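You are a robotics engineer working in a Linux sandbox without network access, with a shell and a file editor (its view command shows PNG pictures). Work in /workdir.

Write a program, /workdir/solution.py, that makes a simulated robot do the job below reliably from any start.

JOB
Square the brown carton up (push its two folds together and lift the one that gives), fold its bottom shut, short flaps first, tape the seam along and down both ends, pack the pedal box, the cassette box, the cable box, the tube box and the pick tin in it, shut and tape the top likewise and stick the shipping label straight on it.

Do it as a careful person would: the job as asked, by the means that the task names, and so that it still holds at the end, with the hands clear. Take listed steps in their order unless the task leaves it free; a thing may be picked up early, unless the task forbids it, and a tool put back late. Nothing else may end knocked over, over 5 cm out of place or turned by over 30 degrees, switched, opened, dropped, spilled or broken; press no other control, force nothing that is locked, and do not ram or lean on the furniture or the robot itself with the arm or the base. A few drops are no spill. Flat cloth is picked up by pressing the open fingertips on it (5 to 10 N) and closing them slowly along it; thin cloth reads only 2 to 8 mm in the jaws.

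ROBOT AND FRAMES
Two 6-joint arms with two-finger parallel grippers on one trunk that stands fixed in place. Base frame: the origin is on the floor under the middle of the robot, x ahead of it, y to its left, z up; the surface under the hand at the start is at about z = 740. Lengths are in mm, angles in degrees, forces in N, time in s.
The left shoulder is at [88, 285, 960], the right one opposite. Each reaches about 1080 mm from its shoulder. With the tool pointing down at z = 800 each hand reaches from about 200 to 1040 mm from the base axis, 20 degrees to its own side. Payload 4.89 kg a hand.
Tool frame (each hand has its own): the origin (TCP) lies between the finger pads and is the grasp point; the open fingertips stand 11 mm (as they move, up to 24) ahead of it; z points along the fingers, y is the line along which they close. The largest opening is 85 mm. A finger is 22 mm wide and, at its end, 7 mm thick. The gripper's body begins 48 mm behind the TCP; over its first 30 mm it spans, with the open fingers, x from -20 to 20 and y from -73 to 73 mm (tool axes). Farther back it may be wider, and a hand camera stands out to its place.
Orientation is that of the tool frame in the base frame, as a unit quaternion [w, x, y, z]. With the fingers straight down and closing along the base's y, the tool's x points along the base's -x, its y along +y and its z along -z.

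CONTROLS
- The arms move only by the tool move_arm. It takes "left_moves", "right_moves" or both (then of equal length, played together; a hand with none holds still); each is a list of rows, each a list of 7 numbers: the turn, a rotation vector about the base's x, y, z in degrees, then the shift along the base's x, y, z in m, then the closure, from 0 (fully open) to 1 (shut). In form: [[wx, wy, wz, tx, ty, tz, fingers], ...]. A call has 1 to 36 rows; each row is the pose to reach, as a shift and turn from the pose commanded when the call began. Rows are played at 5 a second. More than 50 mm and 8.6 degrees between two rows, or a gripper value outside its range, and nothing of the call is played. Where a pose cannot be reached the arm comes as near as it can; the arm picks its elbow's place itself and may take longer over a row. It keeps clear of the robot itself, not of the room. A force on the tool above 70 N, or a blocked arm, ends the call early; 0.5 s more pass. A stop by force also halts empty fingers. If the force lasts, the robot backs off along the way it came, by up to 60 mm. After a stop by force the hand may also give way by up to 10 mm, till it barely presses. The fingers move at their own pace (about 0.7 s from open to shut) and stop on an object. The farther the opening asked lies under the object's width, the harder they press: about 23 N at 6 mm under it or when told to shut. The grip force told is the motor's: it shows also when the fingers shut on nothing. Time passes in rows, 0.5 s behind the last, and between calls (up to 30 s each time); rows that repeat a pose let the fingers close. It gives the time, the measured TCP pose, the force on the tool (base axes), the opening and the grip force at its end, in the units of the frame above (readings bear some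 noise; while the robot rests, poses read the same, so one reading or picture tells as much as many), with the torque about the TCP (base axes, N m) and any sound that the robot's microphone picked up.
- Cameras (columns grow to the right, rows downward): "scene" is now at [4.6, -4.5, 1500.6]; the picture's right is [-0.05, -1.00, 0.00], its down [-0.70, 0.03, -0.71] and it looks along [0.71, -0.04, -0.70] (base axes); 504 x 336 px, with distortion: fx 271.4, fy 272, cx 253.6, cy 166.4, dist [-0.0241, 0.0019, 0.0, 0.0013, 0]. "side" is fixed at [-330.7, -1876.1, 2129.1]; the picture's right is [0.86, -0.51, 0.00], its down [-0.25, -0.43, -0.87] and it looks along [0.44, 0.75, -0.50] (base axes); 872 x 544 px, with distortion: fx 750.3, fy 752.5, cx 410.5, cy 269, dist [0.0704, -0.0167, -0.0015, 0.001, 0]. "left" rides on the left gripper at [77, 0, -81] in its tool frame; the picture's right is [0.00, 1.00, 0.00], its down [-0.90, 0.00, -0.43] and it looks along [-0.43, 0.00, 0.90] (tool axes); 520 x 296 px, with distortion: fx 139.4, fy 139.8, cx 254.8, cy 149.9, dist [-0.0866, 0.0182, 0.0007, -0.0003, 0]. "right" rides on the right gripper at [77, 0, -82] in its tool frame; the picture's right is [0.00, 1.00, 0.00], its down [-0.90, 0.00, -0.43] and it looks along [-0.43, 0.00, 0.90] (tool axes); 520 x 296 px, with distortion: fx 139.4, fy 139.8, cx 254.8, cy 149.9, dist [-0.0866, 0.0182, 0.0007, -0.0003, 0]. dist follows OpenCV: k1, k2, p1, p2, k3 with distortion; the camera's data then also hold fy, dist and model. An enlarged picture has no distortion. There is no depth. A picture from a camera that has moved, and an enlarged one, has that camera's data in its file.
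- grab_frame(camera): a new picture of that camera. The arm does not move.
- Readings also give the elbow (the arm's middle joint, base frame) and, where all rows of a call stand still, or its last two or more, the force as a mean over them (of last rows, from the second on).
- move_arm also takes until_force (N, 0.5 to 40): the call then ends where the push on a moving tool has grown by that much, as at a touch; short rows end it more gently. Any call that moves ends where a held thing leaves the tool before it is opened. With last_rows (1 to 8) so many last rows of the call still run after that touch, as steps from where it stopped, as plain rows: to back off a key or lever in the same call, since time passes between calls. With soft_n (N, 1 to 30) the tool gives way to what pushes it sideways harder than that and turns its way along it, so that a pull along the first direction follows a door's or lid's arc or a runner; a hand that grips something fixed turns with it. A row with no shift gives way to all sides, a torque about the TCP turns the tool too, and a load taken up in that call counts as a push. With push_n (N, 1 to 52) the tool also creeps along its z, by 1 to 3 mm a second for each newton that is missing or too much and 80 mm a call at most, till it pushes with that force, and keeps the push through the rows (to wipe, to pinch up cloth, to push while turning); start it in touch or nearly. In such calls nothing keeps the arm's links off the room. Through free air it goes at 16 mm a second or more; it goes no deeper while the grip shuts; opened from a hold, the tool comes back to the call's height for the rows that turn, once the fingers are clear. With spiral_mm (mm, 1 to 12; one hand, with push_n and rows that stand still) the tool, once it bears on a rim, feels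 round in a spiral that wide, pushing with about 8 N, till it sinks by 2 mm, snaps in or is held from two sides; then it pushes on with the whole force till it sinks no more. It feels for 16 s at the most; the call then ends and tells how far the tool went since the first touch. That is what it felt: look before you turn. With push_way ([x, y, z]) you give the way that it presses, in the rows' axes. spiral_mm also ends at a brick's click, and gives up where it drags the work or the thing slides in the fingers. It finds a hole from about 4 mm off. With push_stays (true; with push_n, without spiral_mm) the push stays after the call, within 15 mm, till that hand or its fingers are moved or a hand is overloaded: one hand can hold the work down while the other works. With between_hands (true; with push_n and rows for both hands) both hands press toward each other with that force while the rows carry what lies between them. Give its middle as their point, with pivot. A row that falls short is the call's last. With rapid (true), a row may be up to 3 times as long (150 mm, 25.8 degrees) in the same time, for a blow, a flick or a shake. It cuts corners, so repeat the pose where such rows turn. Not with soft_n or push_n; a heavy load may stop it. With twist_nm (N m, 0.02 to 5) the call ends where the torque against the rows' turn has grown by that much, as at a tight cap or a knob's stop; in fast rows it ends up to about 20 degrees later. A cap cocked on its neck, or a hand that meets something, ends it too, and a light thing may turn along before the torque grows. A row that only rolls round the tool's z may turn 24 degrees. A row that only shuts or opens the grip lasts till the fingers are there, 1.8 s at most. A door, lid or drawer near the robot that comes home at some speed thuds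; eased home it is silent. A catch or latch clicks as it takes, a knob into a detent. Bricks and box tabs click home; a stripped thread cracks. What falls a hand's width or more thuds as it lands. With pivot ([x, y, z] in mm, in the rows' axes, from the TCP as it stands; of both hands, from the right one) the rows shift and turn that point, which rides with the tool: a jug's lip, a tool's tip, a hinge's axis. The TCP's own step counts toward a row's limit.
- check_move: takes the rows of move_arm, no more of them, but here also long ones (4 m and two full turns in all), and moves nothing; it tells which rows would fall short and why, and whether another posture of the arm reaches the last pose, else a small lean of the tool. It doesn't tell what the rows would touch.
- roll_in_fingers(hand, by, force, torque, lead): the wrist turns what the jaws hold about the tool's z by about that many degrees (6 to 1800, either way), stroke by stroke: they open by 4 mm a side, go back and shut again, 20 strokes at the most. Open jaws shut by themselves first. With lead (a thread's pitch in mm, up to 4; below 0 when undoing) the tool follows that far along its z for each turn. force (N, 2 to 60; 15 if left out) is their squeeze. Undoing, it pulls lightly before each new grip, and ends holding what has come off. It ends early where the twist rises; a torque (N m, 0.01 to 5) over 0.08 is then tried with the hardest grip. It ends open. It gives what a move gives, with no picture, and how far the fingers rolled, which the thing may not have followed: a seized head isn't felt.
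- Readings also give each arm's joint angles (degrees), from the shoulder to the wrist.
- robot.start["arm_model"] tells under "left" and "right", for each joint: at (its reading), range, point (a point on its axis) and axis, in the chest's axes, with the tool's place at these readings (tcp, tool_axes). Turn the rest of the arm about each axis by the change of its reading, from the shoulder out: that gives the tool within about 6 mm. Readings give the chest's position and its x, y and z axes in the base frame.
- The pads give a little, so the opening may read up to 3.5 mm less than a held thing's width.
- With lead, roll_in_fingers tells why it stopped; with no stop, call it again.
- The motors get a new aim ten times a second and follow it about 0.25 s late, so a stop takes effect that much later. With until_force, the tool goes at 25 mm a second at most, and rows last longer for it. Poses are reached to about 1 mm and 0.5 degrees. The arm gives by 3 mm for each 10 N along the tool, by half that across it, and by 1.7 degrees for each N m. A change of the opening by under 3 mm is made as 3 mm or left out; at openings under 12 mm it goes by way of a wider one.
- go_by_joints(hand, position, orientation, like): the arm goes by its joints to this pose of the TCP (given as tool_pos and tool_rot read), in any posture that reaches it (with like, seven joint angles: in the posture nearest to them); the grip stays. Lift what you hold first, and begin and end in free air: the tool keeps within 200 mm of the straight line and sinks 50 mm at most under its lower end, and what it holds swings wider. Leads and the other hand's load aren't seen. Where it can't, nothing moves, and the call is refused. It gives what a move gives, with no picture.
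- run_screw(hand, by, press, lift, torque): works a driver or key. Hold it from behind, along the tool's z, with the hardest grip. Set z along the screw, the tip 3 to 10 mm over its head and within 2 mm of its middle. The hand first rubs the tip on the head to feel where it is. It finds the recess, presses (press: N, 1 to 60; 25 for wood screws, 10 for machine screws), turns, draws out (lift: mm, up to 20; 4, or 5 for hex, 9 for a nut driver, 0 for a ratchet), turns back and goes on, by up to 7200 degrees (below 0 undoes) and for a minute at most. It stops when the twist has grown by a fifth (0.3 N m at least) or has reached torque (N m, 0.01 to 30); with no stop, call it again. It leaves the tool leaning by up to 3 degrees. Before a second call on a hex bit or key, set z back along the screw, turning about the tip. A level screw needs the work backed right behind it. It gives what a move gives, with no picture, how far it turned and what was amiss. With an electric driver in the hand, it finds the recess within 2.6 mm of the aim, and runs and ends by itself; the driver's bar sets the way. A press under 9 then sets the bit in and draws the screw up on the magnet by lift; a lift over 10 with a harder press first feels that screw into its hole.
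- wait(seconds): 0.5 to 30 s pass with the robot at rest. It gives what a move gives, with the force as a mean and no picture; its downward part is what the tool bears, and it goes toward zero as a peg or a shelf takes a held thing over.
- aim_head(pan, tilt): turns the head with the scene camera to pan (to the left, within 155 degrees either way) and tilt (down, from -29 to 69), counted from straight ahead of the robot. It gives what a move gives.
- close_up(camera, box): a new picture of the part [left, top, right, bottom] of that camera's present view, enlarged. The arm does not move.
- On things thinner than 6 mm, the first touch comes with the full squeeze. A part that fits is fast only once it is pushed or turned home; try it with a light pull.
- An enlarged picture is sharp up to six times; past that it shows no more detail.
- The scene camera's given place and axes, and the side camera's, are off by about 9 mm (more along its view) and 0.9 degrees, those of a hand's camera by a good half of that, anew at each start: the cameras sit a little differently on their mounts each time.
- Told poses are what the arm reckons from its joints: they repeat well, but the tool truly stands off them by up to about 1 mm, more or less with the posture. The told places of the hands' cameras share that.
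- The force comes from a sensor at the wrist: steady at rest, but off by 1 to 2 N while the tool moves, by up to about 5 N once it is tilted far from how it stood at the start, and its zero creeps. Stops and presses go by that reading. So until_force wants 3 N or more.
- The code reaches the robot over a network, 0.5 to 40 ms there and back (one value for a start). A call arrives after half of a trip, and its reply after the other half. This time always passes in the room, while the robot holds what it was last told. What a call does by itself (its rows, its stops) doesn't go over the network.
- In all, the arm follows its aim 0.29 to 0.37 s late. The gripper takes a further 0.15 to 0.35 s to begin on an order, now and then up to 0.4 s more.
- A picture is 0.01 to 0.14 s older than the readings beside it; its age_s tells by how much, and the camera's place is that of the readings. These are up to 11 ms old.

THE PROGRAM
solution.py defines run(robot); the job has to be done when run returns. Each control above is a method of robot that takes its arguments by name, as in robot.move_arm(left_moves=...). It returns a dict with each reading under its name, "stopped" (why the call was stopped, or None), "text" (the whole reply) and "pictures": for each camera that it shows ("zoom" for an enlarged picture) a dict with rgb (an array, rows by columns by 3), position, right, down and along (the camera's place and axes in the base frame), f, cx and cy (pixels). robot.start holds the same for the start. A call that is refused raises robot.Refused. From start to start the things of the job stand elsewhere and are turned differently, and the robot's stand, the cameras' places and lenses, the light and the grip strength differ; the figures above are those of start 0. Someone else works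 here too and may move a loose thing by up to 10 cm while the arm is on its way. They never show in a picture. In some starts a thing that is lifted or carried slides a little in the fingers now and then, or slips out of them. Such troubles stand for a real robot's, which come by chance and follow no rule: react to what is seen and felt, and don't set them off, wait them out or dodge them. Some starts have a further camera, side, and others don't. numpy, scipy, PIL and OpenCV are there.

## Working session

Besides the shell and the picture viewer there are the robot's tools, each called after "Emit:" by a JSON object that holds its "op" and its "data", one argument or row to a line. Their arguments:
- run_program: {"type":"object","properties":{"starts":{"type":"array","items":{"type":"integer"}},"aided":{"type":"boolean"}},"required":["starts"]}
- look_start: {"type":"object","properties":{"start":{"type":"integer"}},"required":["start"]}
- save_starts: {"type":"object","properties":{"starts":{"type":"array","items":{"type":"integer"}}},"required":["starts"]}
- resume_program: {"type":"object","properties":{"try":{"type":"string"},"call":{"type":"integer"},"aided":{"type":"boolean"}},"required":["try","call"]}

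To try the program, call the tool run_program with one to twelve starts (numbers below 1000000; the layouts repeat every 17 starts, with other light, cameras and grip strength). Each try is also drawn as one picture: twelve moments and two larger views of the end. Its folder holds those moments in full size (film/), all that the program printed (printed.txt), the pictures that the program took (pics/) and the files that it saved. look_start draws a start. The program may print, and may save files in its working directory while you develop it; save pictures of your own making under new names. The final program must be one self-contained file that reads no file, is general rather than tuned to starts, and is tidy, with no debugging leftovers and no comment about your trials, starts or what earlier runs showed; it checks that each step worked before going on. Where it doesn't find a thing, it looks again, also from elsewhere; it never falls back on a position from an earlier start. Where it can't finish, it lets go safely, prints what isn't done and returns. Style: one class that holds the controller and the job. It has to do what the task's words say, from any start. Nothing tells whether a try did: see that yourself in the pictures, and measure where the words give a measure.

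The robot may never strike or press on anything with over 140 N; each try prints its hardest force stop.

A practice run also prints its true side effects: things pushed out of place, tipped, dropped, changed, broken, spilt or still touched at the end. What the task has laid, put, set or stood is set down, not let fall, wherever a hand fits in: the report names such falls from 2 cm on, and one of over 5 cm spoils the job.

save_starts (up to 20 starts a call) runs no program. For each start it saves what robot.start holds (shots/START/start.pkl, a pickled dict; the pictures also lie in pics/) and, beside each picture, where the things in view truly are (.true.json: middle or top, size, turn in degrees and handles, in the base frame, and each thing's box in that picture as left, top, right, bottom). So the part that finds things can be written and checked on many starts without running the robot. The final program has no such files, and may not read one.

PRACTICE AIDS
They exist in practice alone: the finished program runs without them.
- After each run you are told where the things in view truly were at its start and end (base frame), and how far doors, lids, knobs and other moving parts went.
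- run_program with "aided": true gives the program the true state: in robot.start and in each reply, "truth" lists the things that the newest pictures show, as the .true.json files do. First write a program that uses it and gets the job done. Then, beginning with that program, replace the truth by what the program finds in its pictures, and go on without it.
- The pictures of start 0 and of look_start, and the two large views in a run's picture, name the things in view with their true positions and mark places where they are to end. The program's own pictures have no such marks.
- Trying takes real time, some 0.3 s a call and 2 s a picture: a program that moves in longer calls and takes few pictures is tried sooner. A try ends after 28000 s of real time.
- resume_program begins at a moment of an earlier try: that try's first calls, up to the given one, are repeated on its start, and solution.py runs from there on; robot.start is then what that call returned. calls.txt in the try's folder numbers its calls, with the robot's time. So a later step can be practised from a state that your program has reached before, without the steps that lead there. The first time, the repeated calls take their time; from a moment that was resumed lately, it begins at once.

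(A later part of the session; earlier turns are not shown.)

```bash
cd /workdir && cat src/1_head.py src/2_robot.py
```

```text
"""Erect, tape, pack and label a carton with two arms.

Lengths are in mm, angles in degrees and forces in N. Heights count from the table top. The carton's
own frame has its origin on the table under its middle, x across the carton (away from the robot)
and y along its seam.
"""
import re
from collections import namedtuple
from contextlib import suppress
from functools import cache
from itertools import combinations, permutations, product

import cv2
import numpy as np
from scipy.ndimage import distance_transform_edt, map_coordinates
from scipy.optimize import least_squares
from scipy.spatial.transform import Rotation

X, Y, Z = np.eye(3)
ENDS = np.array([Y, -Y])
LEFT, RIGHT, SCENE = "left", "right", "scene"
FLAT, CARTON, GUN, LABEL = "flat carton", "carton", "tape gun", "label"
SIDE = {LEFT: 1, RIGHT: -1}
SHOULDER = {LEFT: np.array([60.0, 420.0, 0.0]), RIGHT: np.array([60.0, -420.0, 0.0])}
WRIST_BACK, WRIST_ASIDE = 242.0, 134.0  # the wrist, from the TCP and from the arm's plane
OPEN, SHUT = 85.0, 0.0
TRAVEL = 300.0  # the height at which the hands pass over everything
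MIDDLE = np.array([730.0, 0.0, 0.0])  # of the part of the table that the arms reach

TRAY_FLOOR, LABEL_LEVEL, LABEL_SIZE = 4.0, 75.0, (160.0, 70.0, 0.0)

HALF_LENGTH, HALF_WIDTH, CARD, FLAP = 114.0, 78.0, 4.0, 75.0
FLAT_HALF_LENGTH, FLAT_HALF_WIDTH, SLOT_PLACE = 184.0, 126.0, 36.0
LYING, BOTTOM_UP, UPRIGHT = 78.0, 126.0, 52.5  # heights of the walls' middle
HINGE, LID = 47.0, 53.0  # the short flaps' hinges and the shut top, over the walls' middle
INNER_FLOOR, HEADROOM, OVER_FLAPS = 6.0, 96.0, 205.0  # heights in and over the upright carton
SPLAY = 38.0  # how far its near long flap stays bent outward
WORK_YAW = 50.0  # the carton's heading at which both arms reach all of its faces

# The tape gun's frame: origin in the handle, x toward the nose, z up as it lies on the table.
GUN_LEVEL = 29.0
GUN_HUB, GUN_ROLLER = np.array([123.0, 27.0, 28.0]), np.array([233.0, -33.0, 0.0])

# Ranges of hue, each with its least saturation, once the wood is balanced to WOOD.
WOOD = np.array([182.0, 145.0, 103.0])
COLOURS = {"purple": [(245, 310, 0.2)], "teal": [(150, 205, 0.2)], "red": [(335, 369, 0.42)],
           "orange": [(9, 21, 0.5), (21, 31, 0.68)], "yellow": [(38, 44, 0.55), (44, 66, 0.3)]}
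# The same for faces that are lit or glare: a range of hue and the least chroma.
LIT_COLOURS = {"purple": (240, 310, 30), "teal": (150, 205, 30), "red": (335, 369, 40), "orange": (9, 26.5, 70),
               "yellow": (44, 66, 50)}

Item = namedtuple("Item", "name colour size depth")  # depth: how far the fingers reach down its sides
ITEMS = [Item("pedal box", "purple", (110, 55, 40), 26), Item("cassette box", "teal", (112, 36, 72), 25),
         Item("cable box", "orange", (90, 50, 30), 18), Item("tube box", "red", (85, 36, 36), 14),
         Item("pick tin", "yellow", (57, 40, 22), 15)]

Pose = namedtuple("Pose", "p R opening", defaults=(None, None, None))  # None: stays as it is
Place = namedtuple("Place", "p yaw")
Box = namedtuple("Box", "p R size")
Grasp = namedtuple("Grasp", "size grip")  # an item's size as it lies, and the hand's pose over the middle of its base
Found = namedtuple("Found", "place fit")
Sight = namedtuple("Sight", "spot span least_fit hand first")  # how to look for a thing, and at which y first
Load = namedtuple("Load", "name rest")  # a thing in the fingers, and the hand's pose that sets it back
Hold = namedtuple("Hold", "x y yaw level pitch gap")  # the carton between the two hands
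View = namedtuple("View", "rgb origin axes f centre")


# ---------------------------------------------------------------------------------------- geometry

def vec(*values):
    return np.array(values, float)


def sin(angle):
    return np.sin(np.radians(angle))


def cos(angle):
    return np.cos(np.radians(angle))


def wrap(angle, period=360):
    return (angle + period / 2) % period - period / 2


def rot(axis, angle):
    return Rotation.from_rotvec(axis * np.radians(angle)).as_matrix()


def rotvec(R):
    return np.degrees(Rotation.from_matrix(R).as_rotvec())


def turned(vector):
    return Rotation.from_rotvec(np.radians(vector)).as_matrix()


def down(yaw=0.0):
    """Fingers straight down; at yaw 0 they close along y and the camera is on the robot's side."""
    return rot(Z, yaw) @ np.diag([-1.0, 1.0, -1.0])


def at(place, points):
    """Points of a thing's own frame in the base frame."""
    return place.p + np.asarray(points, float) @ rot(Z, place.yaw).T


def shifted(pose, shift):
    return pose._replace(p=pose.p + shift)


def placed(frame, pose):
    """A pose given in a thing's own frame, in the base frame."""
    if frame is None:
        return pose
    return Pose(None if pose.p is None else at(frame, pose.p),
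                None if pose.R is None else rot(Z, frame.yaw) @ pose.R, pose.opening)


def completed(pose, before):
    return Pose(*(old if new is None else new for new, old in zip(pose, before)))


def distance(a, b):
    return np.linalg.norm(a.p - b.p)


def angle_between(a, b):
    return np.linalg.norm(rotvec(b.R @ a.R.T))


def between(a, b, share):
    return Pose(a.p + (b.p - a.p) * share, turned(rotvec(b.R @ a.R.T) * share) @ a.R,
                a.opening + (b.opening - a.opening) * share)


def same_place(a, b):
    return distance(a, b) < 7 and abs(wrap(a.yaw - b.yaw, 180)) < 4


def reachable(hand, point, height, R=np.eye(3)):
    """A point at this height over another, drawn toward the shoulder as far as a hand turned so needs it."""
    away = (point - R[:, 2] * WRIST_BACK - SHOULDER[hand]) * vec(1, 1, 0)
    return vec(*point[:2], height) - away * max(0.0, 1 - (980 - 0.6 * height) / np.linalg.norm(away))


def search_areas(first):
    """Points all over the table, beginning at some y."""
    offsets = [vec(x, y, 0) for x in (0, -120, 120) for y in range(-500, 501, 250)]
    return [MIDDLE + offset for offset in sorted(offsets, key=lambda offset: np.linalg.norm(offset - Y * first))]


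def tip_reach(opening):
    """How far the fingertips stand ahead of the TCP."""
    return np.sqrt(57.5 ** 2 - (opening / 2 - 5.7) ** 2) - 33


def tips_at(point, R, opening=0.0, offset=(0.0, 0.0)):
    """The pose with the middle of the fingertips, or a spot beside it, at a point."""
    return Pose(point - R @ vec(*offset, tip_reach(opening)), R, opening)


def touching(point, normal, R, opening=0.0):
    """The pose whose foremost fingertip corner lies in the plane through the point."""
    foremost = 11 * abs(normal @ R[:, 0]) + (opening / 2 + 7) * abs(normal @ R[:, 1])
    return tips_at(point - normal * foremost, R, opening)


def block(size, middle=(0, 0, 0)):
    return np.array(list(product((-0.5, 0.5), repeat=3))) * size + middle


def line(start, end, spacing=4.0):
    start, end = vec(*start), vec(*end)
    return np.linspace(start, end, max(2, int(np.linalg.norm(end - start) / spacing)))


def outline(half_x, half_y, spacing):
    corners = [(half_x, half_y, 0), (-half_x, half_y, 0), (-half_x, -half_y, 0), (half_x, -half_y, 0)]
    return np.vstack([line(corners[i - 1], corners[i], spacing) for i in range(4)])


def ring(radius):
    return np.array([(radius * cos(angle), radius * sin(angle), 0) for angle in range(0, 360, 6)])


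def climb(score, start, steps, halvings=4):
    """The nearest peak of a score, by a pattern search."""
    best, steps = vec(*start), vec(*steps)
    top = score(best)
    for _ in range(halvings + 1):
        for _ in range(30):
            trials = [best + sign * step for step in np.diag(steps) for sign in (1, -1)]
            scores = [score(trial) for trial in trials]
            if max(scores) <= top:
                break
            best, top = trials[int(np.argmax(scores))], max(scores)
        steps = steps / 2
    return best, top


# ------------------------------------------------------------------ poses in the carton's own frame

def on_fold(hand, y, z, lean=15.0):
    """Shut fingers that lean outward, with their inner edge at a fold of the flat carton."""
    return tips_at(vec(0, SIDE[hand] * y, z), rot(X, -SIDE[hand] * lean) @ down(), SHUT, (0, -7 * SIDE[hand]))


def on_end_wall(hand, level, pitch, gap):
    """Open fingertips on an end wall; at pitch 0 the hand comes from above, at -90 from the robot."""
    R = rot(Y, pitch) @ rot(X, -30 * SIDE[hand]) @ down(-90 * SIDE[hand])
    return tips_at(vec(0, SIDE[hand] * gap, level), R, OPEN, (-11, 0))


def holding(hand, hold):
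    """A hand's pose in a hold on the carton, in the base frame."""
    return placed(Place(vec(hold.x, hold.y, 0), hold.yaw), on_end_wall(hand, hold.level, hold.pitch, hold.gap))


def on_flap(hinge, outward, angle, radius):
    """A point on the outer face of a flap that is folded in by an angle, and the way into that face."""
    inward = -outward * cos(angle) - Z * sin(angle)
    return hinge + (Z * cos(angle) - outward * sin(angle)) * radius - inward * CARD, inward


def rolling_on_flap(hinge, outward, angle, radius, R, opening, depth):
    """Fingertips that roll on a flap from one corner to the other as it folds, and so do not drag the carton."""
    point, inward = on_flap(hinge, outward, angle, radius)
    along = Z * cos(angle) - outward * sin(angle)
    roll = 11 * np.sign(R[:, 2] @ along) * (1 - abs(R[:, 2] @ inward))
    return touching(point - along * roll + inward * depth, inward, R, opening)


def on_seam(top, height, opening=40):
    """Two fingertips, one on each long flap."""
    return tips_at(vec(0, 40, top + height), rot(X, -25) @ down(-90), opening, (11, 0))


def beside_seam(top, height):
    """Spread fingers on the far long flap, clear of the tape gun's way."""
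    return touching(vec(52, 45, top + height), -Z, rot(Z, 20) @ rot(Y, 55) @ down(), 65)


def gun_grip(slide=(0, 0, 0, 0)):
    """The hand on the tape gun's handle, in the gun's frame; pitched so that the handle bears on the palm.

    The gun may have slid between the pads, by a shift of its hub and a pitch about it.
    """
    x, _, z, pitch = slide
    return Pose(GUN_HUB + rot(Y, -pitch) @ (vec(45 - x, 0, 2 - z) - GUN_HUB), rot(Y, -48 - pitch) @ down(180))


def wrist_slack(gun):
    """How far the gun points to the right of the arm that takes it; near zero the wrist is at its stop."""
    grip = placed(gun, gun_grip())
    x, y, _ = grip.p - grip.R[:, 2] * WRIST_BACK - SHOULDER[RIGHT]
    return wrap(np.degrees(np.arctan2(y, x) - np.arcsin(WRIST_ASIDE / np.hypot(x, y))) - gun.yaw)


def within_wrist_range(gun):
    """The gun's place, turned about its head as far as the wrist needs it."""
    places = (Place(at(gun, X * 180) - rot(Z, gun.yaw - turn) @ X * 180, gun.yaw - turn) for turn in range(180))
    return next(place for place in places if wrist_slack(place) > 14)


def with_roller_at(grip, y, z, lean):
    """The hand that has the gun's roller over the seam, its handle leaning the way that the tape runs."""
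    axes = rot(X, -lean) @ np.column_stack([-Z, -Y, -X])
    return Pose(vec(0, y, z) + axes @ (grip.p - GUN_ROLLER), axes @ grip.R)


def pinching(heading, pitch):
    """Fingers that point along a heading, pitched down, and close on a level sheet."""
    return rot(Z, heading) @ rot(Y, pitch) @ np.column_stack([Y, Z, X])


# -------------------------------------------------------- items in and around the upright carton

def corners(box):
    return box.p + block(box.size) @ box.R.T


def gap_to(box, points):
    """How far points are outside a box; below zero inside it."""
    beyond = np.abs((points - box.p) @ box.R) - vec(*box.size) / 2
    return np.linalg.norm(beyond.clip(0), axis=-1) + beyond.max(-1).clip(None, 0)


def is_inside(point):
    return abs(point[0]) < HALF_WIDTH and abs(point[1]) < HALF_LENGTH


def is_packed(box):
    return np.all(np.abs(corners(box)) < (HALF_WIDTH + 2, HALF_LENGTH + 2, HEADROOM + 5))


def carton_walls(inside=True):
    """The walls with their flaps, filled out on the side where the hand is not to be."""
    hinge, level, splayed = UPRIGHT + HINGE + CARD, np.eye(3), rot(Y, -SPLAY)
    wall, end, top, thick = HALF_WIDTH - CARD, HALF_LENGTH - CARD, hinge + FLAP, 60 if inside else CARD
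    flap = Box(vec(-wall, 0, hinge) + splayed @ vec(-thick, 0, FLAP) / 2, splayed, (thick, 2 * end, FLAP))
    if not inside:
        return [flap, Box(Z * top / 2, level, (2 * HALF_WIDTH, 2 * HALF_LENGTH, top))]
    return [flap, Box(vec(-wall - thick / 2, 0, hinge / 2), level, (thick, 2 * end, hinge)),
            Box(vec(wall + thick / 2, 0, top / 2), level, (thick, 2 * end, top)),
            *(Box(vec(0, (end + thick / 2) * side, top / 2), level, (2 * wall, thick, top)) for side in (1, -1))]


@cache
def hand_outline(opening):
    """Points on the fingers, the knuckles, the body and the camera, in the tool's frame."""
    half, tip = opening / 2, tip_reach(opening)
    side = [(half, 0), (half, tip - 1), (half + 7, tip - 1), (half + 13, -22), (0.8 * half + 34, -27), (67, -80)]
    back = [(96, -105), (87, -84), (65, -95), (20, -48), (-20, -48), (-53, -84), (-53, -121)]
    strokes = [[(x, y * sign, z) for y, z in side] for x in (-11, 11) for sign in (1, -1)]
    strokes += [[(x, y, z) for x, z in back] for y in (-20, 20)]
    return np.vstack([line(start, end) for stroke in strokes for start, end in zip(stroke, stroke[1:])])


def hand_gap(pose, obstacles):
    points = pose.p + hand_outline(pose.opening) @ pose.R.T
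    return min(points[:, 2].min(), *(gap_to(box, points).min() for box in obstacles))


def grasp_on(size, depth, play, shift=0.0, pitch=0.0):
    """Fingers that reach some depth down an item's sides."""
    grip = tips_at(vec(-shift, 0, size[2] - depth), down() @ rot(Y, pitch), size[1])
    return Grasp(size, grip._replace(opening=min(OPEN, size[1] + play)))


def best_grasp(box, others, heading):
    """The grasp on a box, however it lies, that leaves the hand most room: that room, the grasp and the hand's pose.

    The wrist turns by 117 degrees to either side of a heading.
    """
    up, options = np.argmax(np.abs(box.R[2])), []
    obstacles = [box, *others, *carton_walls(is_inside(box.p))]
    for (along, across), sign in product(permutations({0, 1, 2} - {up}), (1, -1)):
        y, z = box.R[:, across] * sign, -box.R[:, up] * np.sign(box.R[2, up])
        axes, size = np.column_stack([np.cross(y, z), y, z]), vec(*box.size)[[along, across, up]]
        if size[1] > OPEN - 10 or abs(wrap(np.degrees(np.arctan2(-y[0], y[1])) - heading)) > 117:
            continue
        for pitch, lean, shift, depth, play in product((0, -15, 15, -30, 30), range(-24, 25, 8), (0, -15, 15),
                                                       (14, min(22, size[2] - 6)), (10, 18)):
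            grasp, R = grasp_on(size, depth, play, shift, pitch), axes @ rot(Y, pitch) @ rot(X, lean)
            tips = box.p + axes @ vec(shift, depth * sin(-lean) / 2, depth - size[2] / 2)
            pose = tips_at(tips, R, grasp.grip.opening)
            room, slant = hand_gap(pose, obstacles), np.degrees(np.arccos(min(1.0, -R[2, 2])))
< truncated lines 349-844 >
...  Rotation.from_quat([x, y, z, w]).as_matrix(), self.state[hand + "_grip_width"])

    def force(self, hand):
        return vec(*self.state[hand + "_wrist_force"])

    def settle(self, *hands):
        """Count the next moves from where the hands are."""
        for hand in hands:
            self.aim[hand] = self.pose(hand)._replace(opening=self.aim[hand].opening)

    def rows(self, hand, poses):
        p, R, _ = self.aim[hand]
        return [[*rotvec(pose.R @ R.T).tolist(), *((pose.p - p) / 1000).tolist(),
                 float(np.clip(1 - pose.opening / OPEN, 0, 1))] for pose in poses]

    def move(self, left=(), right=(), frame=None, step=45.0, turn=8.0, **guard):
        """Take the hands through their way points, pair by pair. False if a guarded move met something."""
        ways = {hand: [placed(frame, pose) for pose in way] for hand, way in ((LEFT, left), (RIGHT, right)) if way}
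        paths = {hand: [self.aim[hand]] for hand in ways}
        for index in range(max(map(len, ways.values()))):
            legs = {hand: (paths[hand][-1], completed(way[min(index, len(way) - 1)], paths[hand][-1]))
                    for hand, way in ways.items()}
            count = int(np.ceil(max(max(distance(*leg) / step, angle_between(*leg) / turn, 1)
                                    for leg in legs.values()) - 1e-6))
            for hand, leg in legs.items():
                paths[hand] += [between(*leg, (row + 1) / count) for row in range(count)]
        for first in range(1, max(map(len, paths.values())), 36):
            stopped = self.send({hand: path[first:first + 36] for hand, path in paths.items()}, guard)
            self.check_loads(stopped or "")
            if stopped and "left the tool" in stopped:
                # Fingers that only rested on something have come off it.
                row = first + int(re.search(r"row (\d+)", stopped)[1]) - 1
                return self.move(**{hand: path[row:] for hand, path in paths.items()}, step=step, turn=turn, **guard)
            if stopped and guard:
                return False
            if stopped:
                raise RuntimeError(stopped)
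        return True

    def send(self, paths, guard):
        """One call of move_arm; gives why it was stopped, if it was."""
        rows = {hand + "_moves": self.rows(hand, path) for hand, path in paths.items()}
        stopped = self.call("move_arm", **rows, **guard)["stopped"]
        self.aim.update({hand: path[-1] for hand, path in paths.items()})
        if stopped:
            # A stop also relaxes a resting hand that presses on something.
            resting = {hand: self.aim[hand] for hand in SIDE.keys() - paths}
            self.settle(LEFT, RIGHT)
            for hand, aim in resting.items():
                if distance(self.aim[hand], aim) > 3:
                    self.call("move_arm", **{hand + "_moves": self.rows(hand, [aim])})
                    self.aim[hand] = aim
        if any(distance(self.pose(hand), self.aim[hand]) > 15 or angle_between(self.pose(hand), self.aim[hand]) > 6
               for hand in paths):
            self.settle(*paths)
            raise RuntimeError("a pose is out of reach")
        return stopped

    def check_loads(self, stopped):
        for hand in list(self.loads):
            told = "left the tool" in stopped and f"{hand} hand" in stopped
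            if told or self.pose(hand).opening < self.aim[hand].opening + 2:
                raise RuntimeError(f"the {self.loads.pop(hand).name} slipped out of the fingers")

    def go(self, hand, *way, **options):
        return self.move(**{hand: way}, **options)

    def off(self, hand, shift):
        """The hand's present aim, shifted."""
        return shifted(self.aim[hand], shift)

    def grip(self, opening, *hands):
        self.move(**{hand: [Pose(opening=opening)] * 4 for hand in hands})

    def let_go(self, hand, opening):
        self.loads.pop(hand, None)
        self.grip(opening, hand)

    def bear(self, hand, direction, force, unloaded, stiffness, travel):
        """Shift the hand along a direction until it pushes with about that force; gives the shift."""
        shift = 0.0
        for _ in range(4):
            missing = force - (unloaded - self.force(hand)) @ direction
            change = np.clip(shift + missing / stiffness, -travel, travel) - shift
            if abs(missing) < 0.15 * force or abs(change) < 0.3:
                break
            self.go(hand, self.off(hand, direction * change), Pose())
            shift += change
        return shift

    def park(self, *hands):
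        """Up, as far as the arms reach, and out of the scene camera's way."""
        with suppress(RuntimeError):
            self.move(**{hand: [self.off(hand, Z * np.clip(TRAVEL - 40 - self.aim[hand].p[2], 0, 80))]
                         for hand in hands})
        ways = {}
        for hand in hands:
            (p, R, _), roll = self.aim[hand], self.state[hand + "_joint angles"][-1]
            unwinding = [Pose(R=R @ rot(Z, -roll / 2))] if abs(roll) > 130 else []
            ways[hand] = [Pose(reachable(hand, p, max(p[2], TRAVEL - 40), R)), *unwinding,
                          Pose(vec(600, 560 * SIDE[hand], TRAVEL + 30), down()), Pose()]
        self.move(**ways)
        self.settle(*hands)

    def put_back(self, hand):
        """Set what the hand carries down where it was taken from."""
        rest = self.loads[hand].rest
        self.go(hand, self.off(hand, Z * np.clip(TRAVEL + 100 - self.aim[hand].p[2], 0, 130)),
                Pose(reachable(hand, rest.p, TRAVEL + 30)), Pose(rest.p + Z * 200, rest.R))
        if self.go(hand, Pose(rest.p + Z * 40), step=20, until_force=12):
            self.go(hand, Pose(rest.p - Z * 15), step=5, until_force=4)
        self.let_go(hand, rest.opening)
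        self.go(hand, self.off(hand, Z * 100))

    def release(self, *hands):
        """Set down whatever these hands hold, and take them clear."""
        if self.hold:
            apart, self.hold = rot(Z, self.hold.yaw) @ Y, None
            self.move(**{hand: [self.off(hand, -Z * 35)] for hand in SIDE}, step=8, until_force=6)
            self.move(**{hand: [self.off(hand, apart * 30 * SIDE[hand])] for hand in SIDE}, step=6)
        for hand in hands:
            if hand in self.loads:
                with suppress(RuntimeError):
                    self.put_back(hand)
            else:
                self.grip(min(OPEN, self.pose(hand).opening + 16), hand)
        self.park(*hands)

    def attempt(self, step, *arguments, tries=3, hands=(LEFT, RIGHT)):
        """Do a step; if it fails, take the hands clear and do it again."""
        for _ in range(tries - 1):
            try:
                return step(*arguments)
            except RuntimeError as trouble:
                print(f"Trying again: {trouble}.")
                self.release(*hands)
        return step(*arguments)

    # ------------------------------------------------------------------------------------- looking

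    def view_of(self, picture):
        return View(picture["rgb"].astype(np.float32), vec(*picture["position"]) - Z * self.table,
                    np.column_stack([picture[axis] for axis in ("right", "down", "along")]),
                    picture["f"], vec(picture["cx"], picture["cy"]))

    def look(self, camera, point, span):
        """A close-up about so wide around a point, in balanced colours."""
        if camera != SCENE or camera not in self.lenses:
            self.lenses[camera] = self.view_of(self.call("grab_frame", camera=camera)["pictures"][camera])
        whole = remounted(self.lenses[camera], self.mounts[camera])
        size = vec(*whole.rgb.shape[1::-1])
        half = size / 2 * min(1.0, whole.f * span / max(1.0, (point - whole.origin) @ whole.axes[:, 2]) / size[0])
        middle = np.clip(project(whole, point), half, size - half)
        box = [round(edge) for edge in (*(middle - half), *(middle + half))]
        view = self.view_of(self.call("close_up", camera=camera, box=box)["pictures"]["zoom"])
        wood = view.rgb[coloured(view.rgb, "wood")]
        if camera not in self.gains and len(wood) > 5000:
            self.gains[camera] = (WOOD / np.median(wood, 0)).astype(np.float32)
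        return remounted(view._replace(rgb=view.rgb * self.gains.get(camera, 1)), self.mounts[camera])

    def glance(self, name, camera=SCENE, point=None, width=0):
        """One look for a thing, by default where it was last; its place or None."""
        spot, span, least_fit, _, _ = self.sights[name]
        point = self.places[name].p if point is None else point
        found = spot(self.look(camera, point, max(width, span)), point)
        if found and width > span:
            found = spot(self.look(camera, found.place.p, span), found.place.p)
        return found.place if found and found.fit > least_fit else None

    def find(self, name):
        """Look for a thing where it was last, then all over the table, then with a hand's camera."""
        _, _, _, hand, first = self.sights[name]
        last = [self.places[name].p] if name in self.places else []
        points = last + search_areas(first)
        looks = [(SCENE, point, 0) for point in last] + [(SCENE, point, 700) for point in points]
        for camera, point, width in looks + [(hand, point, 700) for point in points[:4]]:
            if camera == hand:
                self.park(hand)
                self.go(hand, Pose(reachable(hand, point, TRAVEL + 30), opening=OPEN), Pose())
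            place = self.glance(name, camera, point, width)
            if place:
                self.places[name] = place
                return place
        raise RuntimeError(f"the {name} is nowhere to be seen")

    def recheck(self, name):
        """A look past the hands; gives the thing's known place, unless it is seen to have moved."""
        seen = self.glance(name)
        if seen and not same_place(seen, self.places[name]):
            self.places[name] = seen
        return self.places[name]

    def approach(self, name, hover, *hands):
        """Bring hands near a thing that has just been found, anew if it is moved meanwhile; gives its place."""
        for _ in range(4):
            place = self.places[name]
            hover(place)
            seen = self.glance(name)
            if seen and same_place(seen, place):
                return place
            self.park(*hands)
            if same_place(self.find(name), place):
                hover(self.places[name])
                return self.places[name]
        raise RuntimeError(f"the {name} does not stay in its place")

    def spot_carton(self, view, point):
        """The erected carton, as high as it stands now."""
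        near = Place(vec(*point[:2], self.height / 2), self.places[CARTON].yaw)
        size = (2 * HALF_WIDTH, 2 * HALF_LENGTH, self.height)
        found = spot_box(view, near, size, 24, 6)
        if found.fit < 0.75:
            elsewhere = spot_box(view, near, size, 114, 30)
            found = elsewhere if elsewhere.fit > found.fit + 0.1 else found
        return found._replace(place=Place(vec(*found.place.p[:2], 0), found.place.yaw))

    def survey(self):
        """Get the cameras and the table's height right."""
        self.park(LEFT, RIGHT)
        self.call("aim_head", pan=0, tilt=46)
        self.look(SCENE, MIDDLE, 900)
        self.find(GUN)
        self.calibrate()
        if abs(self.feel_table()) > 3:
            self.calibrate()

    def feel_table(self):
        """Correct the table's height by a light touch beside the flat carton; gives the correction."""
        carton, (room, _, edge) = self.find(FLAT), self.map_table()
        spots = at(carton, outline(FLAT_HALF_WIDTH + 40, FLAT_HALF_LENGTH + 40, 10))
        stretch = np.min([np.linalg.norm(spots - shoulder, axis=1) for shoulder in SHOULDER.values()], 0)
        spots = spots[(spots[:, 0] > edge + 30) & (stretch < 860)]
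        spot = spots[np.argmax(np.minimum(room(spots), 90) - np.linalg.norm(spots - MIDDLE, axis=1) / 3)]
        hand = LEFT if spot[1] > 0 else RIGHT
        self.go(hand, tips_at(reachable(hand, spot, 200), down()), tips_at(spot + Z * 60, down()), Pose())
        unloaded = self.force(hand)
        if self.go(hand, tips_at(spot - Z * 40, down()), step=10, until_force=4):
            raise RuntimeError("the table was not felt")
        self.bear(hand, -Z, 5, unloaded, 1.5, 8)
        correction = self.pose(hand).p[2] - tip_reach(SHUT)
        self.park(hand)
        self.table += correction
        self.settle(LEFT, RIGHT)
        self.lenses.clear()
        return correction

    def map_table(self):
        """How far points are from all things but the carton, and from the tall ones; the table's front edge."""
        gun, label = self.find(GUN), self.find(LABEL)
        discs = [(at(gun, (x, 0, 0)), 14) for x in range(-55, 80, 15)]
        discs += [(at(gun, GUN_HUB), 55), (at(gun, GUN_ROLLER), 20), (label.p, 85)]
        view = self.look(SCENE, MIDDLE, 1100)
        tall = np.any([coloured(view.rgb, colour) for colour in COLOURS], 0)
        return (room_around(view, tall | coloured(view.rgb, "white"), discs), room_around(view, tall, discs),
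                front_edge(view))

    def landmarks(self):
        """Printed level patches for each hand's camera, as the scene camera sees them."""
        label = self.find(LABEL)
        return {LEFT: [(shifted(self.find(item.name), Z * item.size[2] / 2), vec(*item.size[:2]) / 2 - 3)
                       for item in ITEMS],
                RIGHT: [(Place(at(label, (x, 0, 0)), label.yaw), vec(30, 40)) for x in (-35, 35)]}

    def calibrate(self):
        """Find how the cameras sit on their mounts, by comparing their views of the same print."""
        self.mounts = {camera: np.zeros(6) for camera in self.mounts}
        marks, spans = self.landmarks(), {LEFT: 400, RIGHT: 300}
        middles = {hand: np.mean([patch.p for patch, _ in marks[hand]], 0) for hand in SIDE}
        anchors = {hand: self.look(SCENE, middles[hand], spans[hand]) for hand in SIDE}
        views = {hand: [] for hand in SIDE}
        for yaw, height, aside in ((-90, 220, 60), (0, 170, 0), (90, 120, -30)):
            self.move(**{hand: [Pose(reachable(hand, middle - down(yaw) @ vec(50, aside, 0), middle[2] + height),
                                     down(yaw), OPEN), Pose()] for hand, middle in middles.items()})
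            for hand in SIDE:
                views[hand].append(self.look(hand, middles[hand], spans[hand] * (height + 100) / 280))
        self.park(LEFT, RIGHT)
        again = self.landmarks()
        if any(distance(old[0], new[0]) > 6 for hand in SIDE for old, new in zip(marks[hand], again[hand])):
            raise RuntimeError("something was moved while the cameras were compared")
        mounts = mount_errors(marks, anchors, views)
        if not mounts:
            raise RuntimeError("the cameras do not agree")
        self.mounts = mounts
```

Emit:
{"op": "run_program", "data": {
  "starts": [51,52,53,54,55,56],
  "aided": false
}}

```text
start 51: the program ran to its end; ended at 317 s after 206 calls; force stops 0; side effects: none; picture: runs/076_start51/film.png
truly, at the start (base frame, mm): pedal box middle [830.0, 388.0, 764.0], turned -84.0 degrees; brown carton inside top [718.0, 59.0, 818.0], turned -93.0 degrees; cassette box middle [740.0, 383.0, 780.0], turned -89.0 degrees; cable box middle [645.0, 387.0, 759.0], turned -83.0 degrees; tube box middle [807.0, 275.0, 762.0], turned 1.0 degrees; pick tin middle [667.0, 273.0, 755.0], turned 7.0 degrees; shipping label middle [735.0, -451.0, 815.0], turned -74.0 degrees; white order tray middle [738.0, 343.0, 746.0], turned -87.0 degrees; brown carton back bottom flap middle [667.0, -89.0, 751.0], turned to 0.0 degrees (shut 90.0, open 0.0); brown carton right bottom flap middle [670.0, -124.0, 744.0], turned to -0.0 degrees (shut 90.0, open 0.0); brown carton left bottom flap middle [680.0, 96.0, 748.0], turned to 0.0 degrees (shut 90.0, open 0.0); brown carton back wall middle [756.0, -93.0, 751.0], turned to 178.0 degrees (shut 90.0, open 0.0); red tape gun middle [756.0, -267.0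, 769.0], turned -5.0 degrees; brown carton front bottom flap middle [674.0, 61.0, 742.0], turned to 0.0 degrees (shut 90.0, open 0.0); brown carton left wall middle [765.0, 92.0, 748.0], turned to 2.0 degrees (shut 90.0, open 0.0); brown carton back top flap middle [845.0, -97.0, 751.0], turned to 0.0 degrees (shut 90.0, open 0.0)
truly, at the end (base frame, mm): brown carton middle [662.0, -71.0, 866.0], turned -39.0 degrees; pedal box middle [830.0, 388.0, 764.0], turned -84.0 degrees; brown carton inside top [710.0, -11.0, 911.0], turned -39.0 degrees; cassette box middle [740.0, 383.0, 780.0], turned -89.0 degrees; cable box middle [645.0, 387.0, 759.0], turned -83.0 degrees; tube box middle [807.0, 275.0, 762.0], turned 1.0 degrees; pick tin middle [667.0, 273.0, 755.0], turned 7.0 degrees; shipping label middle [735.0, -451.0, 815.0], turned -74.0 degrees; label feeder middle [738.0, -451.0, 777.0], turned -74.0 degrees; red tape gun middle [706.0, -351.0, 767.0], turned 55.0 degrees; white order tray middle [738.0, 343.0, 746.0], turned -87.0 degrees
truly, parts that move: brown carton back bottom flap turns from 90 (shut) to 0 (open) degrees: 0 at the start, 0 to 90.3 on the way, 90.3 at the end; brown carton right bottom flap turns from 90 (shut) to 0 (open) degrees: -0 at the start, -0 to 97.7 on the way, 90 at the end; brown carton left bottom flap turns from 90 (shut) to 0 (open) degrees: 0 at the start, 0 to 99.3 on the way, 90 at the end; brown carton back wall turns from 90 (shut) to 0 (open) degrees: 178 at the start, 88 to 178 on the way, 92.5 at the end; brown carton front bottom flap turns from 90 (shut) to 0 (open) degrees: 0 at the start, 0 to 90.3 on the way, 90.3 at the end; brown carton left wall turns from 90 (shut) to 0 (open) degrees: 2 at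 the start, 2 to 92 on the way, 87.5 at the end; brown carton back top flap turns from 90 (shut) to 0 (open) degrees: 0 at the start, -0.4 to 1.5 on the way, 1.5 at the end; brown carton left top flap turns from 90 (shut) to 0 (open) degrees: 0 at the start, 0 to 0 on the way, 0 at the end
Trying again: the tape gun slipped out of the fingers.
Trying again: the fingers do not get round the tape gun's handle.
Trying again: the fingers do not get round the tape gun's handle.
Giving up: the fingers do not get round the tape gun's handle. Not done: tape the bottom; turn the carton upright; pack the five things; fold the top shut; tape the top; stick the label on.

start 52: the program ran to its end; ended at 870 s after 520 calls; force stops 0; side effects: none; picture: runs/076_start52/film.png
truly, at the start (base frame, mm): brown carton middle [791.0, 60.0, 742.0], turned -48.0 degrees; pedal box middle [873.0, 433.0, 764.0], turned -88.0 degrees; brown carton inside top [758.0, 30.0, 818.0], turned -48.0 degrees; cassette box middle [783.0, 434.0, 780.0], turned -93.0 degrees; cable box middle [688.0, 445.0, 759.0], turned -87.0 degrees; tube box middle [842.0, 322.0, 762.0], turned -3.0 degrees; pick tin middle [702.0, 330.0, 755.0], turned 3.0 degrees; shipping label middle [843.0, -477.0, 815.0], turned -79.0 degrees; brown carton left bottom flap middle [704.0, 29.0, 748.0], turned to 0.0 degrees (shut 90.0, open 0.0); white order tray middle [778.0, 394.0, 746.0], turned -91.0 degrees; brown carton front bottom flap middle [725.0, 1.0, 742.0], turned to 0.0 degrees (shut 90.0, open 0.0); red tape gun middle [754.0, -297.0, 769.0], turned 0.0 degrees; brown carton back bottom flap middle [825.0, -111.0, 751.0], turned to 0.0 degrees (shut 90.0, open 0.0)
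truly, at the end (base frame, mm): brown carton middle [761.0, 43.0, 792.0], turned -42.0 degrees; pedal box middle [670.0, 30.0, 767.0], turned 49.0 degrees; brown carton inside top [709.0, -14.0, 748.0], turned -42.0 degrees; cassette box middle [774.0, -67.0, 783.0], turned -132.0 degrees; cable box middle [735.0, -20.0, 761.0], turned 48.0 degrees; tube box middle [662.0, 34.0, 805.0], turned 48.0 degrees; pick tin middle [733.0, -26.0, 787.0], turned 48.0 degrees; shipping label middle [682.0, -38.0, 845.0], turned 49.0 degrees; label feeder middle [841.0, -477.0, 777.0], turned -80.0 degrees; white order tray middle [778.0, 394.0, 746.0], turned -91.0 degrees; red tape gun middle [754.0, -296.0, 769.0], turned 1.0 degrees
truly, parts that move: brown carton left bottom flap turns from 90 (shut) to 0 (open) degrees: 0 at the start, 0 to 99 on the way, 89.7 at the end; brown carton front bottom flap turns from 90 (shut) to 0 (open) degrees: 0 at the start, 0 to 90.3 on the way, 90 at the end; brown carton back bottom flap turns from 90 (shut) to 0 (open) degrees: 0 at the start, 0 to 90.3 on the way, 90 at the end; brown carton left top flap turns from 90 (shut) to 0 (open) degrees: 0 at the start, 0 to 98.8 on the way, 89.9 at the end; brown carton left wall turns from 90 (shut) to 0 (open) degrees: 2 at the start, 2 to 92.9 on the way, 87.6 at the end; brown carton front top flap turns from 90 (shut) to 0 (open) degrees: 0 at the start, 0 to 90.3 on the way, 90.2 at the end; brown carton right bottom flap turns from 90 (shut) to 0 (open) degrees: -0 at the start, -0.1 to 98.4 on the way, 89.7 at the end; brown carton back wall turns from 90 (shut) to 0 (open) degrees: 178 at the start, 87.2 to 178 on the way, 92.4 at the end
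The carton is packed, taped and labelled.

start 53: the program ran to its end; ended at 797 s after 469 calls; force stops 0; side effects: none; picture: runs/076_start53/film.png
truly, at the start (base frame, mm): brown carton middle [759.0, 91.0, 742.0], turned -72.0 degrees; pedal box middle [907.0, 403.0, 764.0], turned -99.0 degrees; brown carton inside top [716.0, 77.0, 818.0], turned -72.0 degrees; cassette box middle [819.0, 421.0, 780.0], turned -104.0 degrees; cable box middle [728.0, 450.0, 759.0], turned -98.0 degrees; tube box middle [855.0, 299.0, 762.0], turned -14.0 degrees; pick tin middle [719.0, 335.0, 755.0], turned -8.0 degrees; shipping label middle [805.0, -429.0, 815.0], turned -99.0 degrees; white order tray middle [806.0, 383.0, 746.0], turned -102.0 degrees; brown carton back bottom flap middle [722.0, -79.0, 751.0], turned to 0.0 degrees (shut 90.0, open 0.0); brown carton front bottom flap middle [674.0, 63.0, 742.0], turned to 0.0 degrees (shut 90.0, open 0.0); brown carton left bottom flap middle [667.0, 98.0, 748.0], turned to 0.0 degrees (shut 90.0, open 0.0); brown carton back wall middle [806.0, -51.0, 751.0], turned to 178.0 degrees (shut 90.0, open 0.0); red tape gun middle [786.0, -229.0, 769.0], turned -11.0 degrees; brown carton left wall middle [748.0, 124.0, 748.0], turned to 2.0 degrees (shut 90.0, open 0.0)
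truly, at the end (base frame, mm): brown carton middle [770.0, 48.0, 792.0], turned -42.0 degrees; pedal box middle [681.0, 36.0, 767.0], turned -132.0 degrees; brown carton inside top [718.0, -9.0, 748.0], turned -42.0 degrees; cassette box middle [788.0, -58.0, 783.0], turned -132.0 degrees; cable box middle [748.0, -14.0, 761.0], turned -130.0 degrees; tube box middle [674.0, 43.0, 805.0], turned 48.0 degrees; pick tin middle [746.0, -19.0, 787.0], turned 49.0 degrees; shipping label middle [688.0, -32.0, 845.0], turned 49.0 degrees; label feeder middle [791.0, -425.0, 777.0], turned -97.0 degrees; white order tray middle [806.0, 383.0, 746.0], turned -102.0 degrees
truly, parts that move: brown carton back bottom flap turns from 90 (shut) to 0 (open) degrees: 0 at the start, 0 to 90.3 on the way, 90 at the end; brown carton front bottom flap turns from 90 (shut) to 0 (open) degrees: 0 at the start, 0 to 90.3 on the way, 90 at the end; brown carton left bottom flap turns from 90 (shut) to 0 (open) degrees: 0 at the start, 0 to 100 on the way, 89.7 at the end; brown carton back wall turns from 90 (shut) to 0 (open) degrees: 178 at the start, 87.5 to 178 on the way, 92.5 at the end; brown carton left wall turns from 90 (shut) to 0 (open) degrees: 2 at the start, 2 to 92.5 on the way, 87.5 at the end; brown carton left top flap turns from 90 (shut) to 0 (open) degrees: 0 at the start, 0 to 98.7 on the way, 89.9 at the end; brown carton front top flap turns from 90 (shut) to 0 (open) degrees: 0 at the start, -0.2 to 90.3 on the way, 90.2 at the end; brown carton right bottom flap turns from 90 (shut) to 0 (open) degrees: -0 at the start, -0 to 98.4 on the way, 89.7 at the end
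The carton is packed, taped and labelled.

start 54: the program ran to its end; ended at 921 s after 552 calls; force stops 0; side effects: none; picture: runs/076_start54/film.png
truly, at the start (base frame, mm): pedal box middle [839.0, 334.0, 764.0], turned -88.0 degrees; brown carton inside top [732.0, 46.0, 818.0], turned -92.0 degrees; cassette box middle [749.0, 335.0, 780.0], turned -93.0 degrees; cable box middle [654.0, 346.0, 759.0], turned -87.0 degrees; tube box middle [808.0, 222.0, 762.0], turned -3.0 degrees; pick tin middle [668.0, 231.0, 755.0], turned 3.0 degrees; shipping label middle [872.0, -531.0, 815.0], turned -81.0 degrees; brown carton back bottom flap middle [682.0, -102.0, 751.0], turned to 0.0 degrees (shut 90.0, open 0.0); brown carton back wall middle [771.0, -106.0, 751.0], turned to 178.0 degrees (shut 90.0, open 0.0); white order tray middle [744.0, 295.0, 746.0], turned -91.0 degrees; brown carton front bottom flap middle [688.0, 48.0, 742.0], turned to 0.0 degrees (shut 90.0, open 0.0); red tape gun middle [739.0, -324.0, 769.0], turned 14.0 degrees; brown carton left bottom flap middle [693.0, 83.0, 748.0], turned to 0.0 degrees (shut 90.0, open 0.0); brown carton back top flap middle [859.0, -109.0, 751.0], turned to 0.0 degrees (shut 90.0, open 0.0); brown carton left wall middle [778.0, 79.0, 748.0], turned to 2.0 degrees (shut 90.0, open 0.0)
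truly, at the end (base frame, mm): brown carton middle [755.0, 50.0, 792.0], turned -40.0 degrees; pedal box middle [660.0, 29.0, 767.0], turned 51.0 degrees; brown carton inside top [706.0, -9.0, 748.0], turned -40.0 degrees; cassette box middle [775.0, -57.0, 783.0], turned -129.0 degrees; cable box middle [665.0, 35.0, 802.0], turned -130.0 degrees; tube box middle [732.0, -20.0, 764.0], turned 52.0 degrees; pick tin middle [732.0, -17.0, 793.0], turned 52.0 degrees; shipping label middle [675.0, -29.0, 845.0], turned 51.0 degrees; label feeder middle [871.0, -531.0, 777.0], turned -81.0 degrees; red tape gun middle [738.0, -319.0, 769.0], turned 15.0 degrees; white order tray middle [744.0, 295.0, 746.0], turned -91.0 degrees
truly, parts that move: brown carton back bottom flap turns from 90 (shut) to 0 (open) degrees: 0 at the start, 0 to 90.3 on the way, 90 at the end; brown carton back wall turns from 90 (shut) to 0 (open) degrees: 178 at the start, 88.8 to 178 on the way, 91.5 at the end; brown carton front bottom flap turns from 90 (shut) to 0 (open) degrees: 0 at the start, 0 to 90.3 on the way, 90 at the end; brown carton left bottom flap turns from 90 (shut) to 0 (open) degrees: 0 at the start, 0 to 99.3 on the way, 89.7 at the end; brown carton back top flap turns from 90 (shut) to 0 (open) degrees: 0 at the start, -38.3 to 90.3 on the way, 90.2 at the end; brown carton left wall turns from 90 (shut) to 0 (open) degrees: 2 at the start, 2 to 91.2 on the way, 88.5 at the end; brown carton left top flap turns from 90 (shut) to 0 (open) degrees: 0 at the start, 0 to 98.3 on the way, 89.9 at the end; brown carton front top flap turns from 90 (shut) to 0 (open) degrees: 0 at the start, -0.1 to 90.3 on the way, 90.2 at the end
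Trying again: the fingers do not get round the cable box.
The carton is packed, taped and labelled.

start 55: the program ran to its end; ended at 248 s after 313 calls; force stops 0; side effects: none; picture: runs/076_start55/film.png
truly, at the start (base frame, mm): brown carton middle [621.0, -77.0, 742.0], turned -19.0 degrees; pedal box middle [507.0, 300.0, 764.0], turned 84.0 degrees; brown carton inside top [606.0, -119.0, 818.0], turned -19.0 degrees; cassette box middle [596.0, 286.0, 780.0], turned 79.0 degrees; cable box middle [688.0, 262.0, 759.0], turned 85.0 degrees; tube box middle [554.0, 406.0, 762.0], turned 169.0 degrees; pick tin middle [691.0, 378.0, 755.0], turned 175.0 degrees; shipping label middle [645.0, -586.0, 815.0], turned -71.0 degrees; red tape gun middle [652.0, -394.0, 769.0], turned -1.0 degrees; brown carton back bottom flap middle [733.0, -211.0, 751.0], turned to 0.0 degrees (shut 90.0, open 0.0); brown carton front bottom flap middle [591.0, -161.0, 742.0], turned to 0.0 degrees (shut 90.0, open 0.0); white order tray middle [607.0, 325.0, 746.0], turned 81.0 degrees; brown carton left bottom flap middle [559.0, -146.0, 748.0], turned to 0.0 degrees (shut 90.0, open 0.0); brown carton back wall middle [762.0, -127.0, 751.0], turned to 178.0 degrees (shut 90.0, open 0.0); brown carton left top flap middle [615.0, 15.0, 748.0], turned to 0.0 degrees (shut 90.0, open 0.0); brown carton left wall middle [587.0, -66.0, 748.0], turned to 2.0 degrees (shut 90.0, open 0.0)
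truly, at the end (base frame, mm): brown carton middle [692.0, 31.0, 742.0], turned -87.0 degrees; pedal box middle [504.0, 324.0, 764.0], turned 87.0 degrees; brown carton inside top [648.0, 29.0, 818.0], turned -87.0 degrees; cassette box middle [597.0, 286.0, 780.0], turned 79.0 degrees; cable box middle [689.0, 262.0, 759.0], turned 85.0 degrees; tube box middle [555.0, 406.0, 762.0], turned 169.0 degrees; pick tin middle [693.0, 378.0, 755.0], turned 175.0 degrees; shipping label middle [645.0, -586.0, 815.0], turned -71.0 degrees; label feeder middle [648.0, -585.0, 777.0], turned -71.0 degrees; red tape gun middle [652.0, -394.0, 769.0], turned -1.0 degrees; white order tray middle [608.0, 326.0, 746.0], turned 81.0 degrees
truly, parts that move: brown carton back bottom flap turns from 90 (shut) to 0 (open) degrees: 0 at the start, 0 to 0.5 on the way, 0.5 at the end; brown carton front bottom flap turns from 90 (shut) to 0 (open) degrees: 0 at the start, 0 to 0.1 on the way, 0.1 at the end; brown carton left bottom flap turns from 90 (shut) to 0 (open) degrees: 0 at the start, 0 to 0 on the way, 0 at the end; brown carton back wall turns from 90 (shut) to 0 (open) degrees: 178 at the start, 89.1 to 178 on the way, 147.8 at the end; brown carton left top flap turns from 90 (shut) to 0 (open) degrees: 0 at the start, 0 to 0.4 on the way, 0.3 at the end; brown carton left wall turns from 90 (shut) to 0 (open) degrees: 2 at the start, 2 to 91 on the way, 32.2 at the end; brown carton front top flap turns from 90 (shut) to 0 (open) degrees: 0 at the start, 0 to 0 on the way, 0 at the end; brown carton back top flap turns from 90 (shut) to 0 (open) degrees: 0 at the start, 0 to 0 on the way, 0 at the end
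Trying again: stopped in row 19 (left hand): the arm was blocked (forearm on something outside); the commanded pose is now the measured one.
Trying again: the flat carton is nowhere to be seen.
Trying again: the flat carton is nowhere to be seen.
Giving up: the flat carton is nowhere to be seen. Not done: square the carton up; fold the bottom shut; tape the bottom; turn the carton upright; pack the five things; fold the top shut; tape the top; stick the label on.

start 56: the program ran to its end; ended at 709 s after 433 calls; force stops 0; side effects: none; picture: runs/076_start56/film.png
truly, at the start (base frame, mm): brown carton middle [626.0, 8.0, 742.0], turned -80.0 degrees; pedal box middle [720.0, 401.0, 764.0], turned -78.0 degrees; brown carton inside top [582.0, 0.0, 818.0], turned -80.0 degrees; cassette box middle [631.0, 388.0, 780.0], turned -83.0 degrees; cable box middle [535.0, 383.0, 759.0], turned -77.0 degrees; tube box middle [707.0, 286.0, 762.0], turned 7.0 degrees; pick tin middle [568.0, 272.0, 755.0], turned 13.0 degrees; shipping label middle [686.0, -529.0, 815.0], turned -109.0 degrees; white order tray middle [632.0, 347.0, 746.0], turned -81.0 degrees; brown carton back bottom flap middle [566.0, -155.0, 751.0], turned to 0.0 degrees (shut 90.0, open 0.0); brown carton back wall middle [654.0, -139.0, 751.0], turned to 178.0 degrees (shut 90.0, open 0.0); brown carton right bottom flap middle [576.0, -189.0, 744.0], turned to -0.0 degrees (shut 90.0, open 0.0); red tape gun middle [649.0, -335.0, 769.0], turned -14.0 degrees; brown carton back top flap middle [741.0, -123.0, 751.0], turned to 0.0 degrees (shut 90.0, open 0.0); brown carton front bottom flap middle [539.0, -8.0, 742.0], turned to 0.0 degrees (shut 90.0,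 open 0.0); brown carton left bottom flap middle [536.0, 27.0, 748.0], turned to 0.0 degrees (shut 90.0, open 0.0)
truly, at the end (base frame, mm): brown carton middle [755.0, 42.0, 792.0], turned -41.0 degrees; pedal box middle [664.0, 26.0, 767.0], turned 49.0 degrees; brown carton inside top [705.0, -16.0, 748.0], turned -41.0 degrees; cassette box middle [771.0, -68.0, 783.0], turned 49.0 degrees; cable box middle [730.0, -22.0, 761.0], turned 48.0 degrees; tube box middle [658.0, 34.0, 805.0], turned 48.0 degrees; pick tin middle [729.0, -27.0, 787.0], turned 49.0 degrees; shipping label middle [686.0, -529.0, 815.0], turned -109.0 degrees; label feeder middle [688.0, -530.0, 777.0], turned -109.0 degrees; red tape gun middle [576.0, -324.0, 767.0], turned -9.0 degrees; white order tray middle [632.0, 347.0, 746.0], turned -81.0 degrees
truly, parts that move: brown carton back bottom flap turns from 90 (shut) to 0 (open) degrees: 0 at the start, 0 to 90.3 on the way, 90 at the end; brown carton back wall turns from 90 (shut) to 0 (open) degrees: 178 at the start, 87.4 to 178 on the way, 92.1 at the end; brown carton right bottom flap turns from 90 (shut) to 0 (open) degrees: -0 at the start, -0 to 98.2 on the way, 89.7 at the end; brown carton back top flap turns from 90 (shut) to 0 (open) degrees: 0 at the start, -37.9 to 90.3 on the way, 52.7 at the end; brown carton front bottom flap turns from 90 (shut) to 0 (open) degrees: 0 at the start, 0 to 90.3 on the way, 90 at the end; brown carton left bottom flap turns from 90 (shut) to 0 (open) degrees: 0 at the start, 0 to 99.4 on the way, 89.7 at the end; brown carton left wall turns from 90 (shut) to 0 (open) degrees: 2 at the start, 2 to 92.6 on the way, 87.9 at the end; brown carton left top flap turns from 90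 (shut) to 0 (open) degrees: 0 at the start, 0 to 98.5 on the way, 88.6 at the end
Trying again: the tape gun slipped out of the fingers.
Trying again: the fingers do not get round the tape gun's handle.
Trying again: the fingers do not get round the tape gun's handle.
Giving up: the fingers do not get round the tape gun's handle. Not done: tape the top; stick the label on.
```

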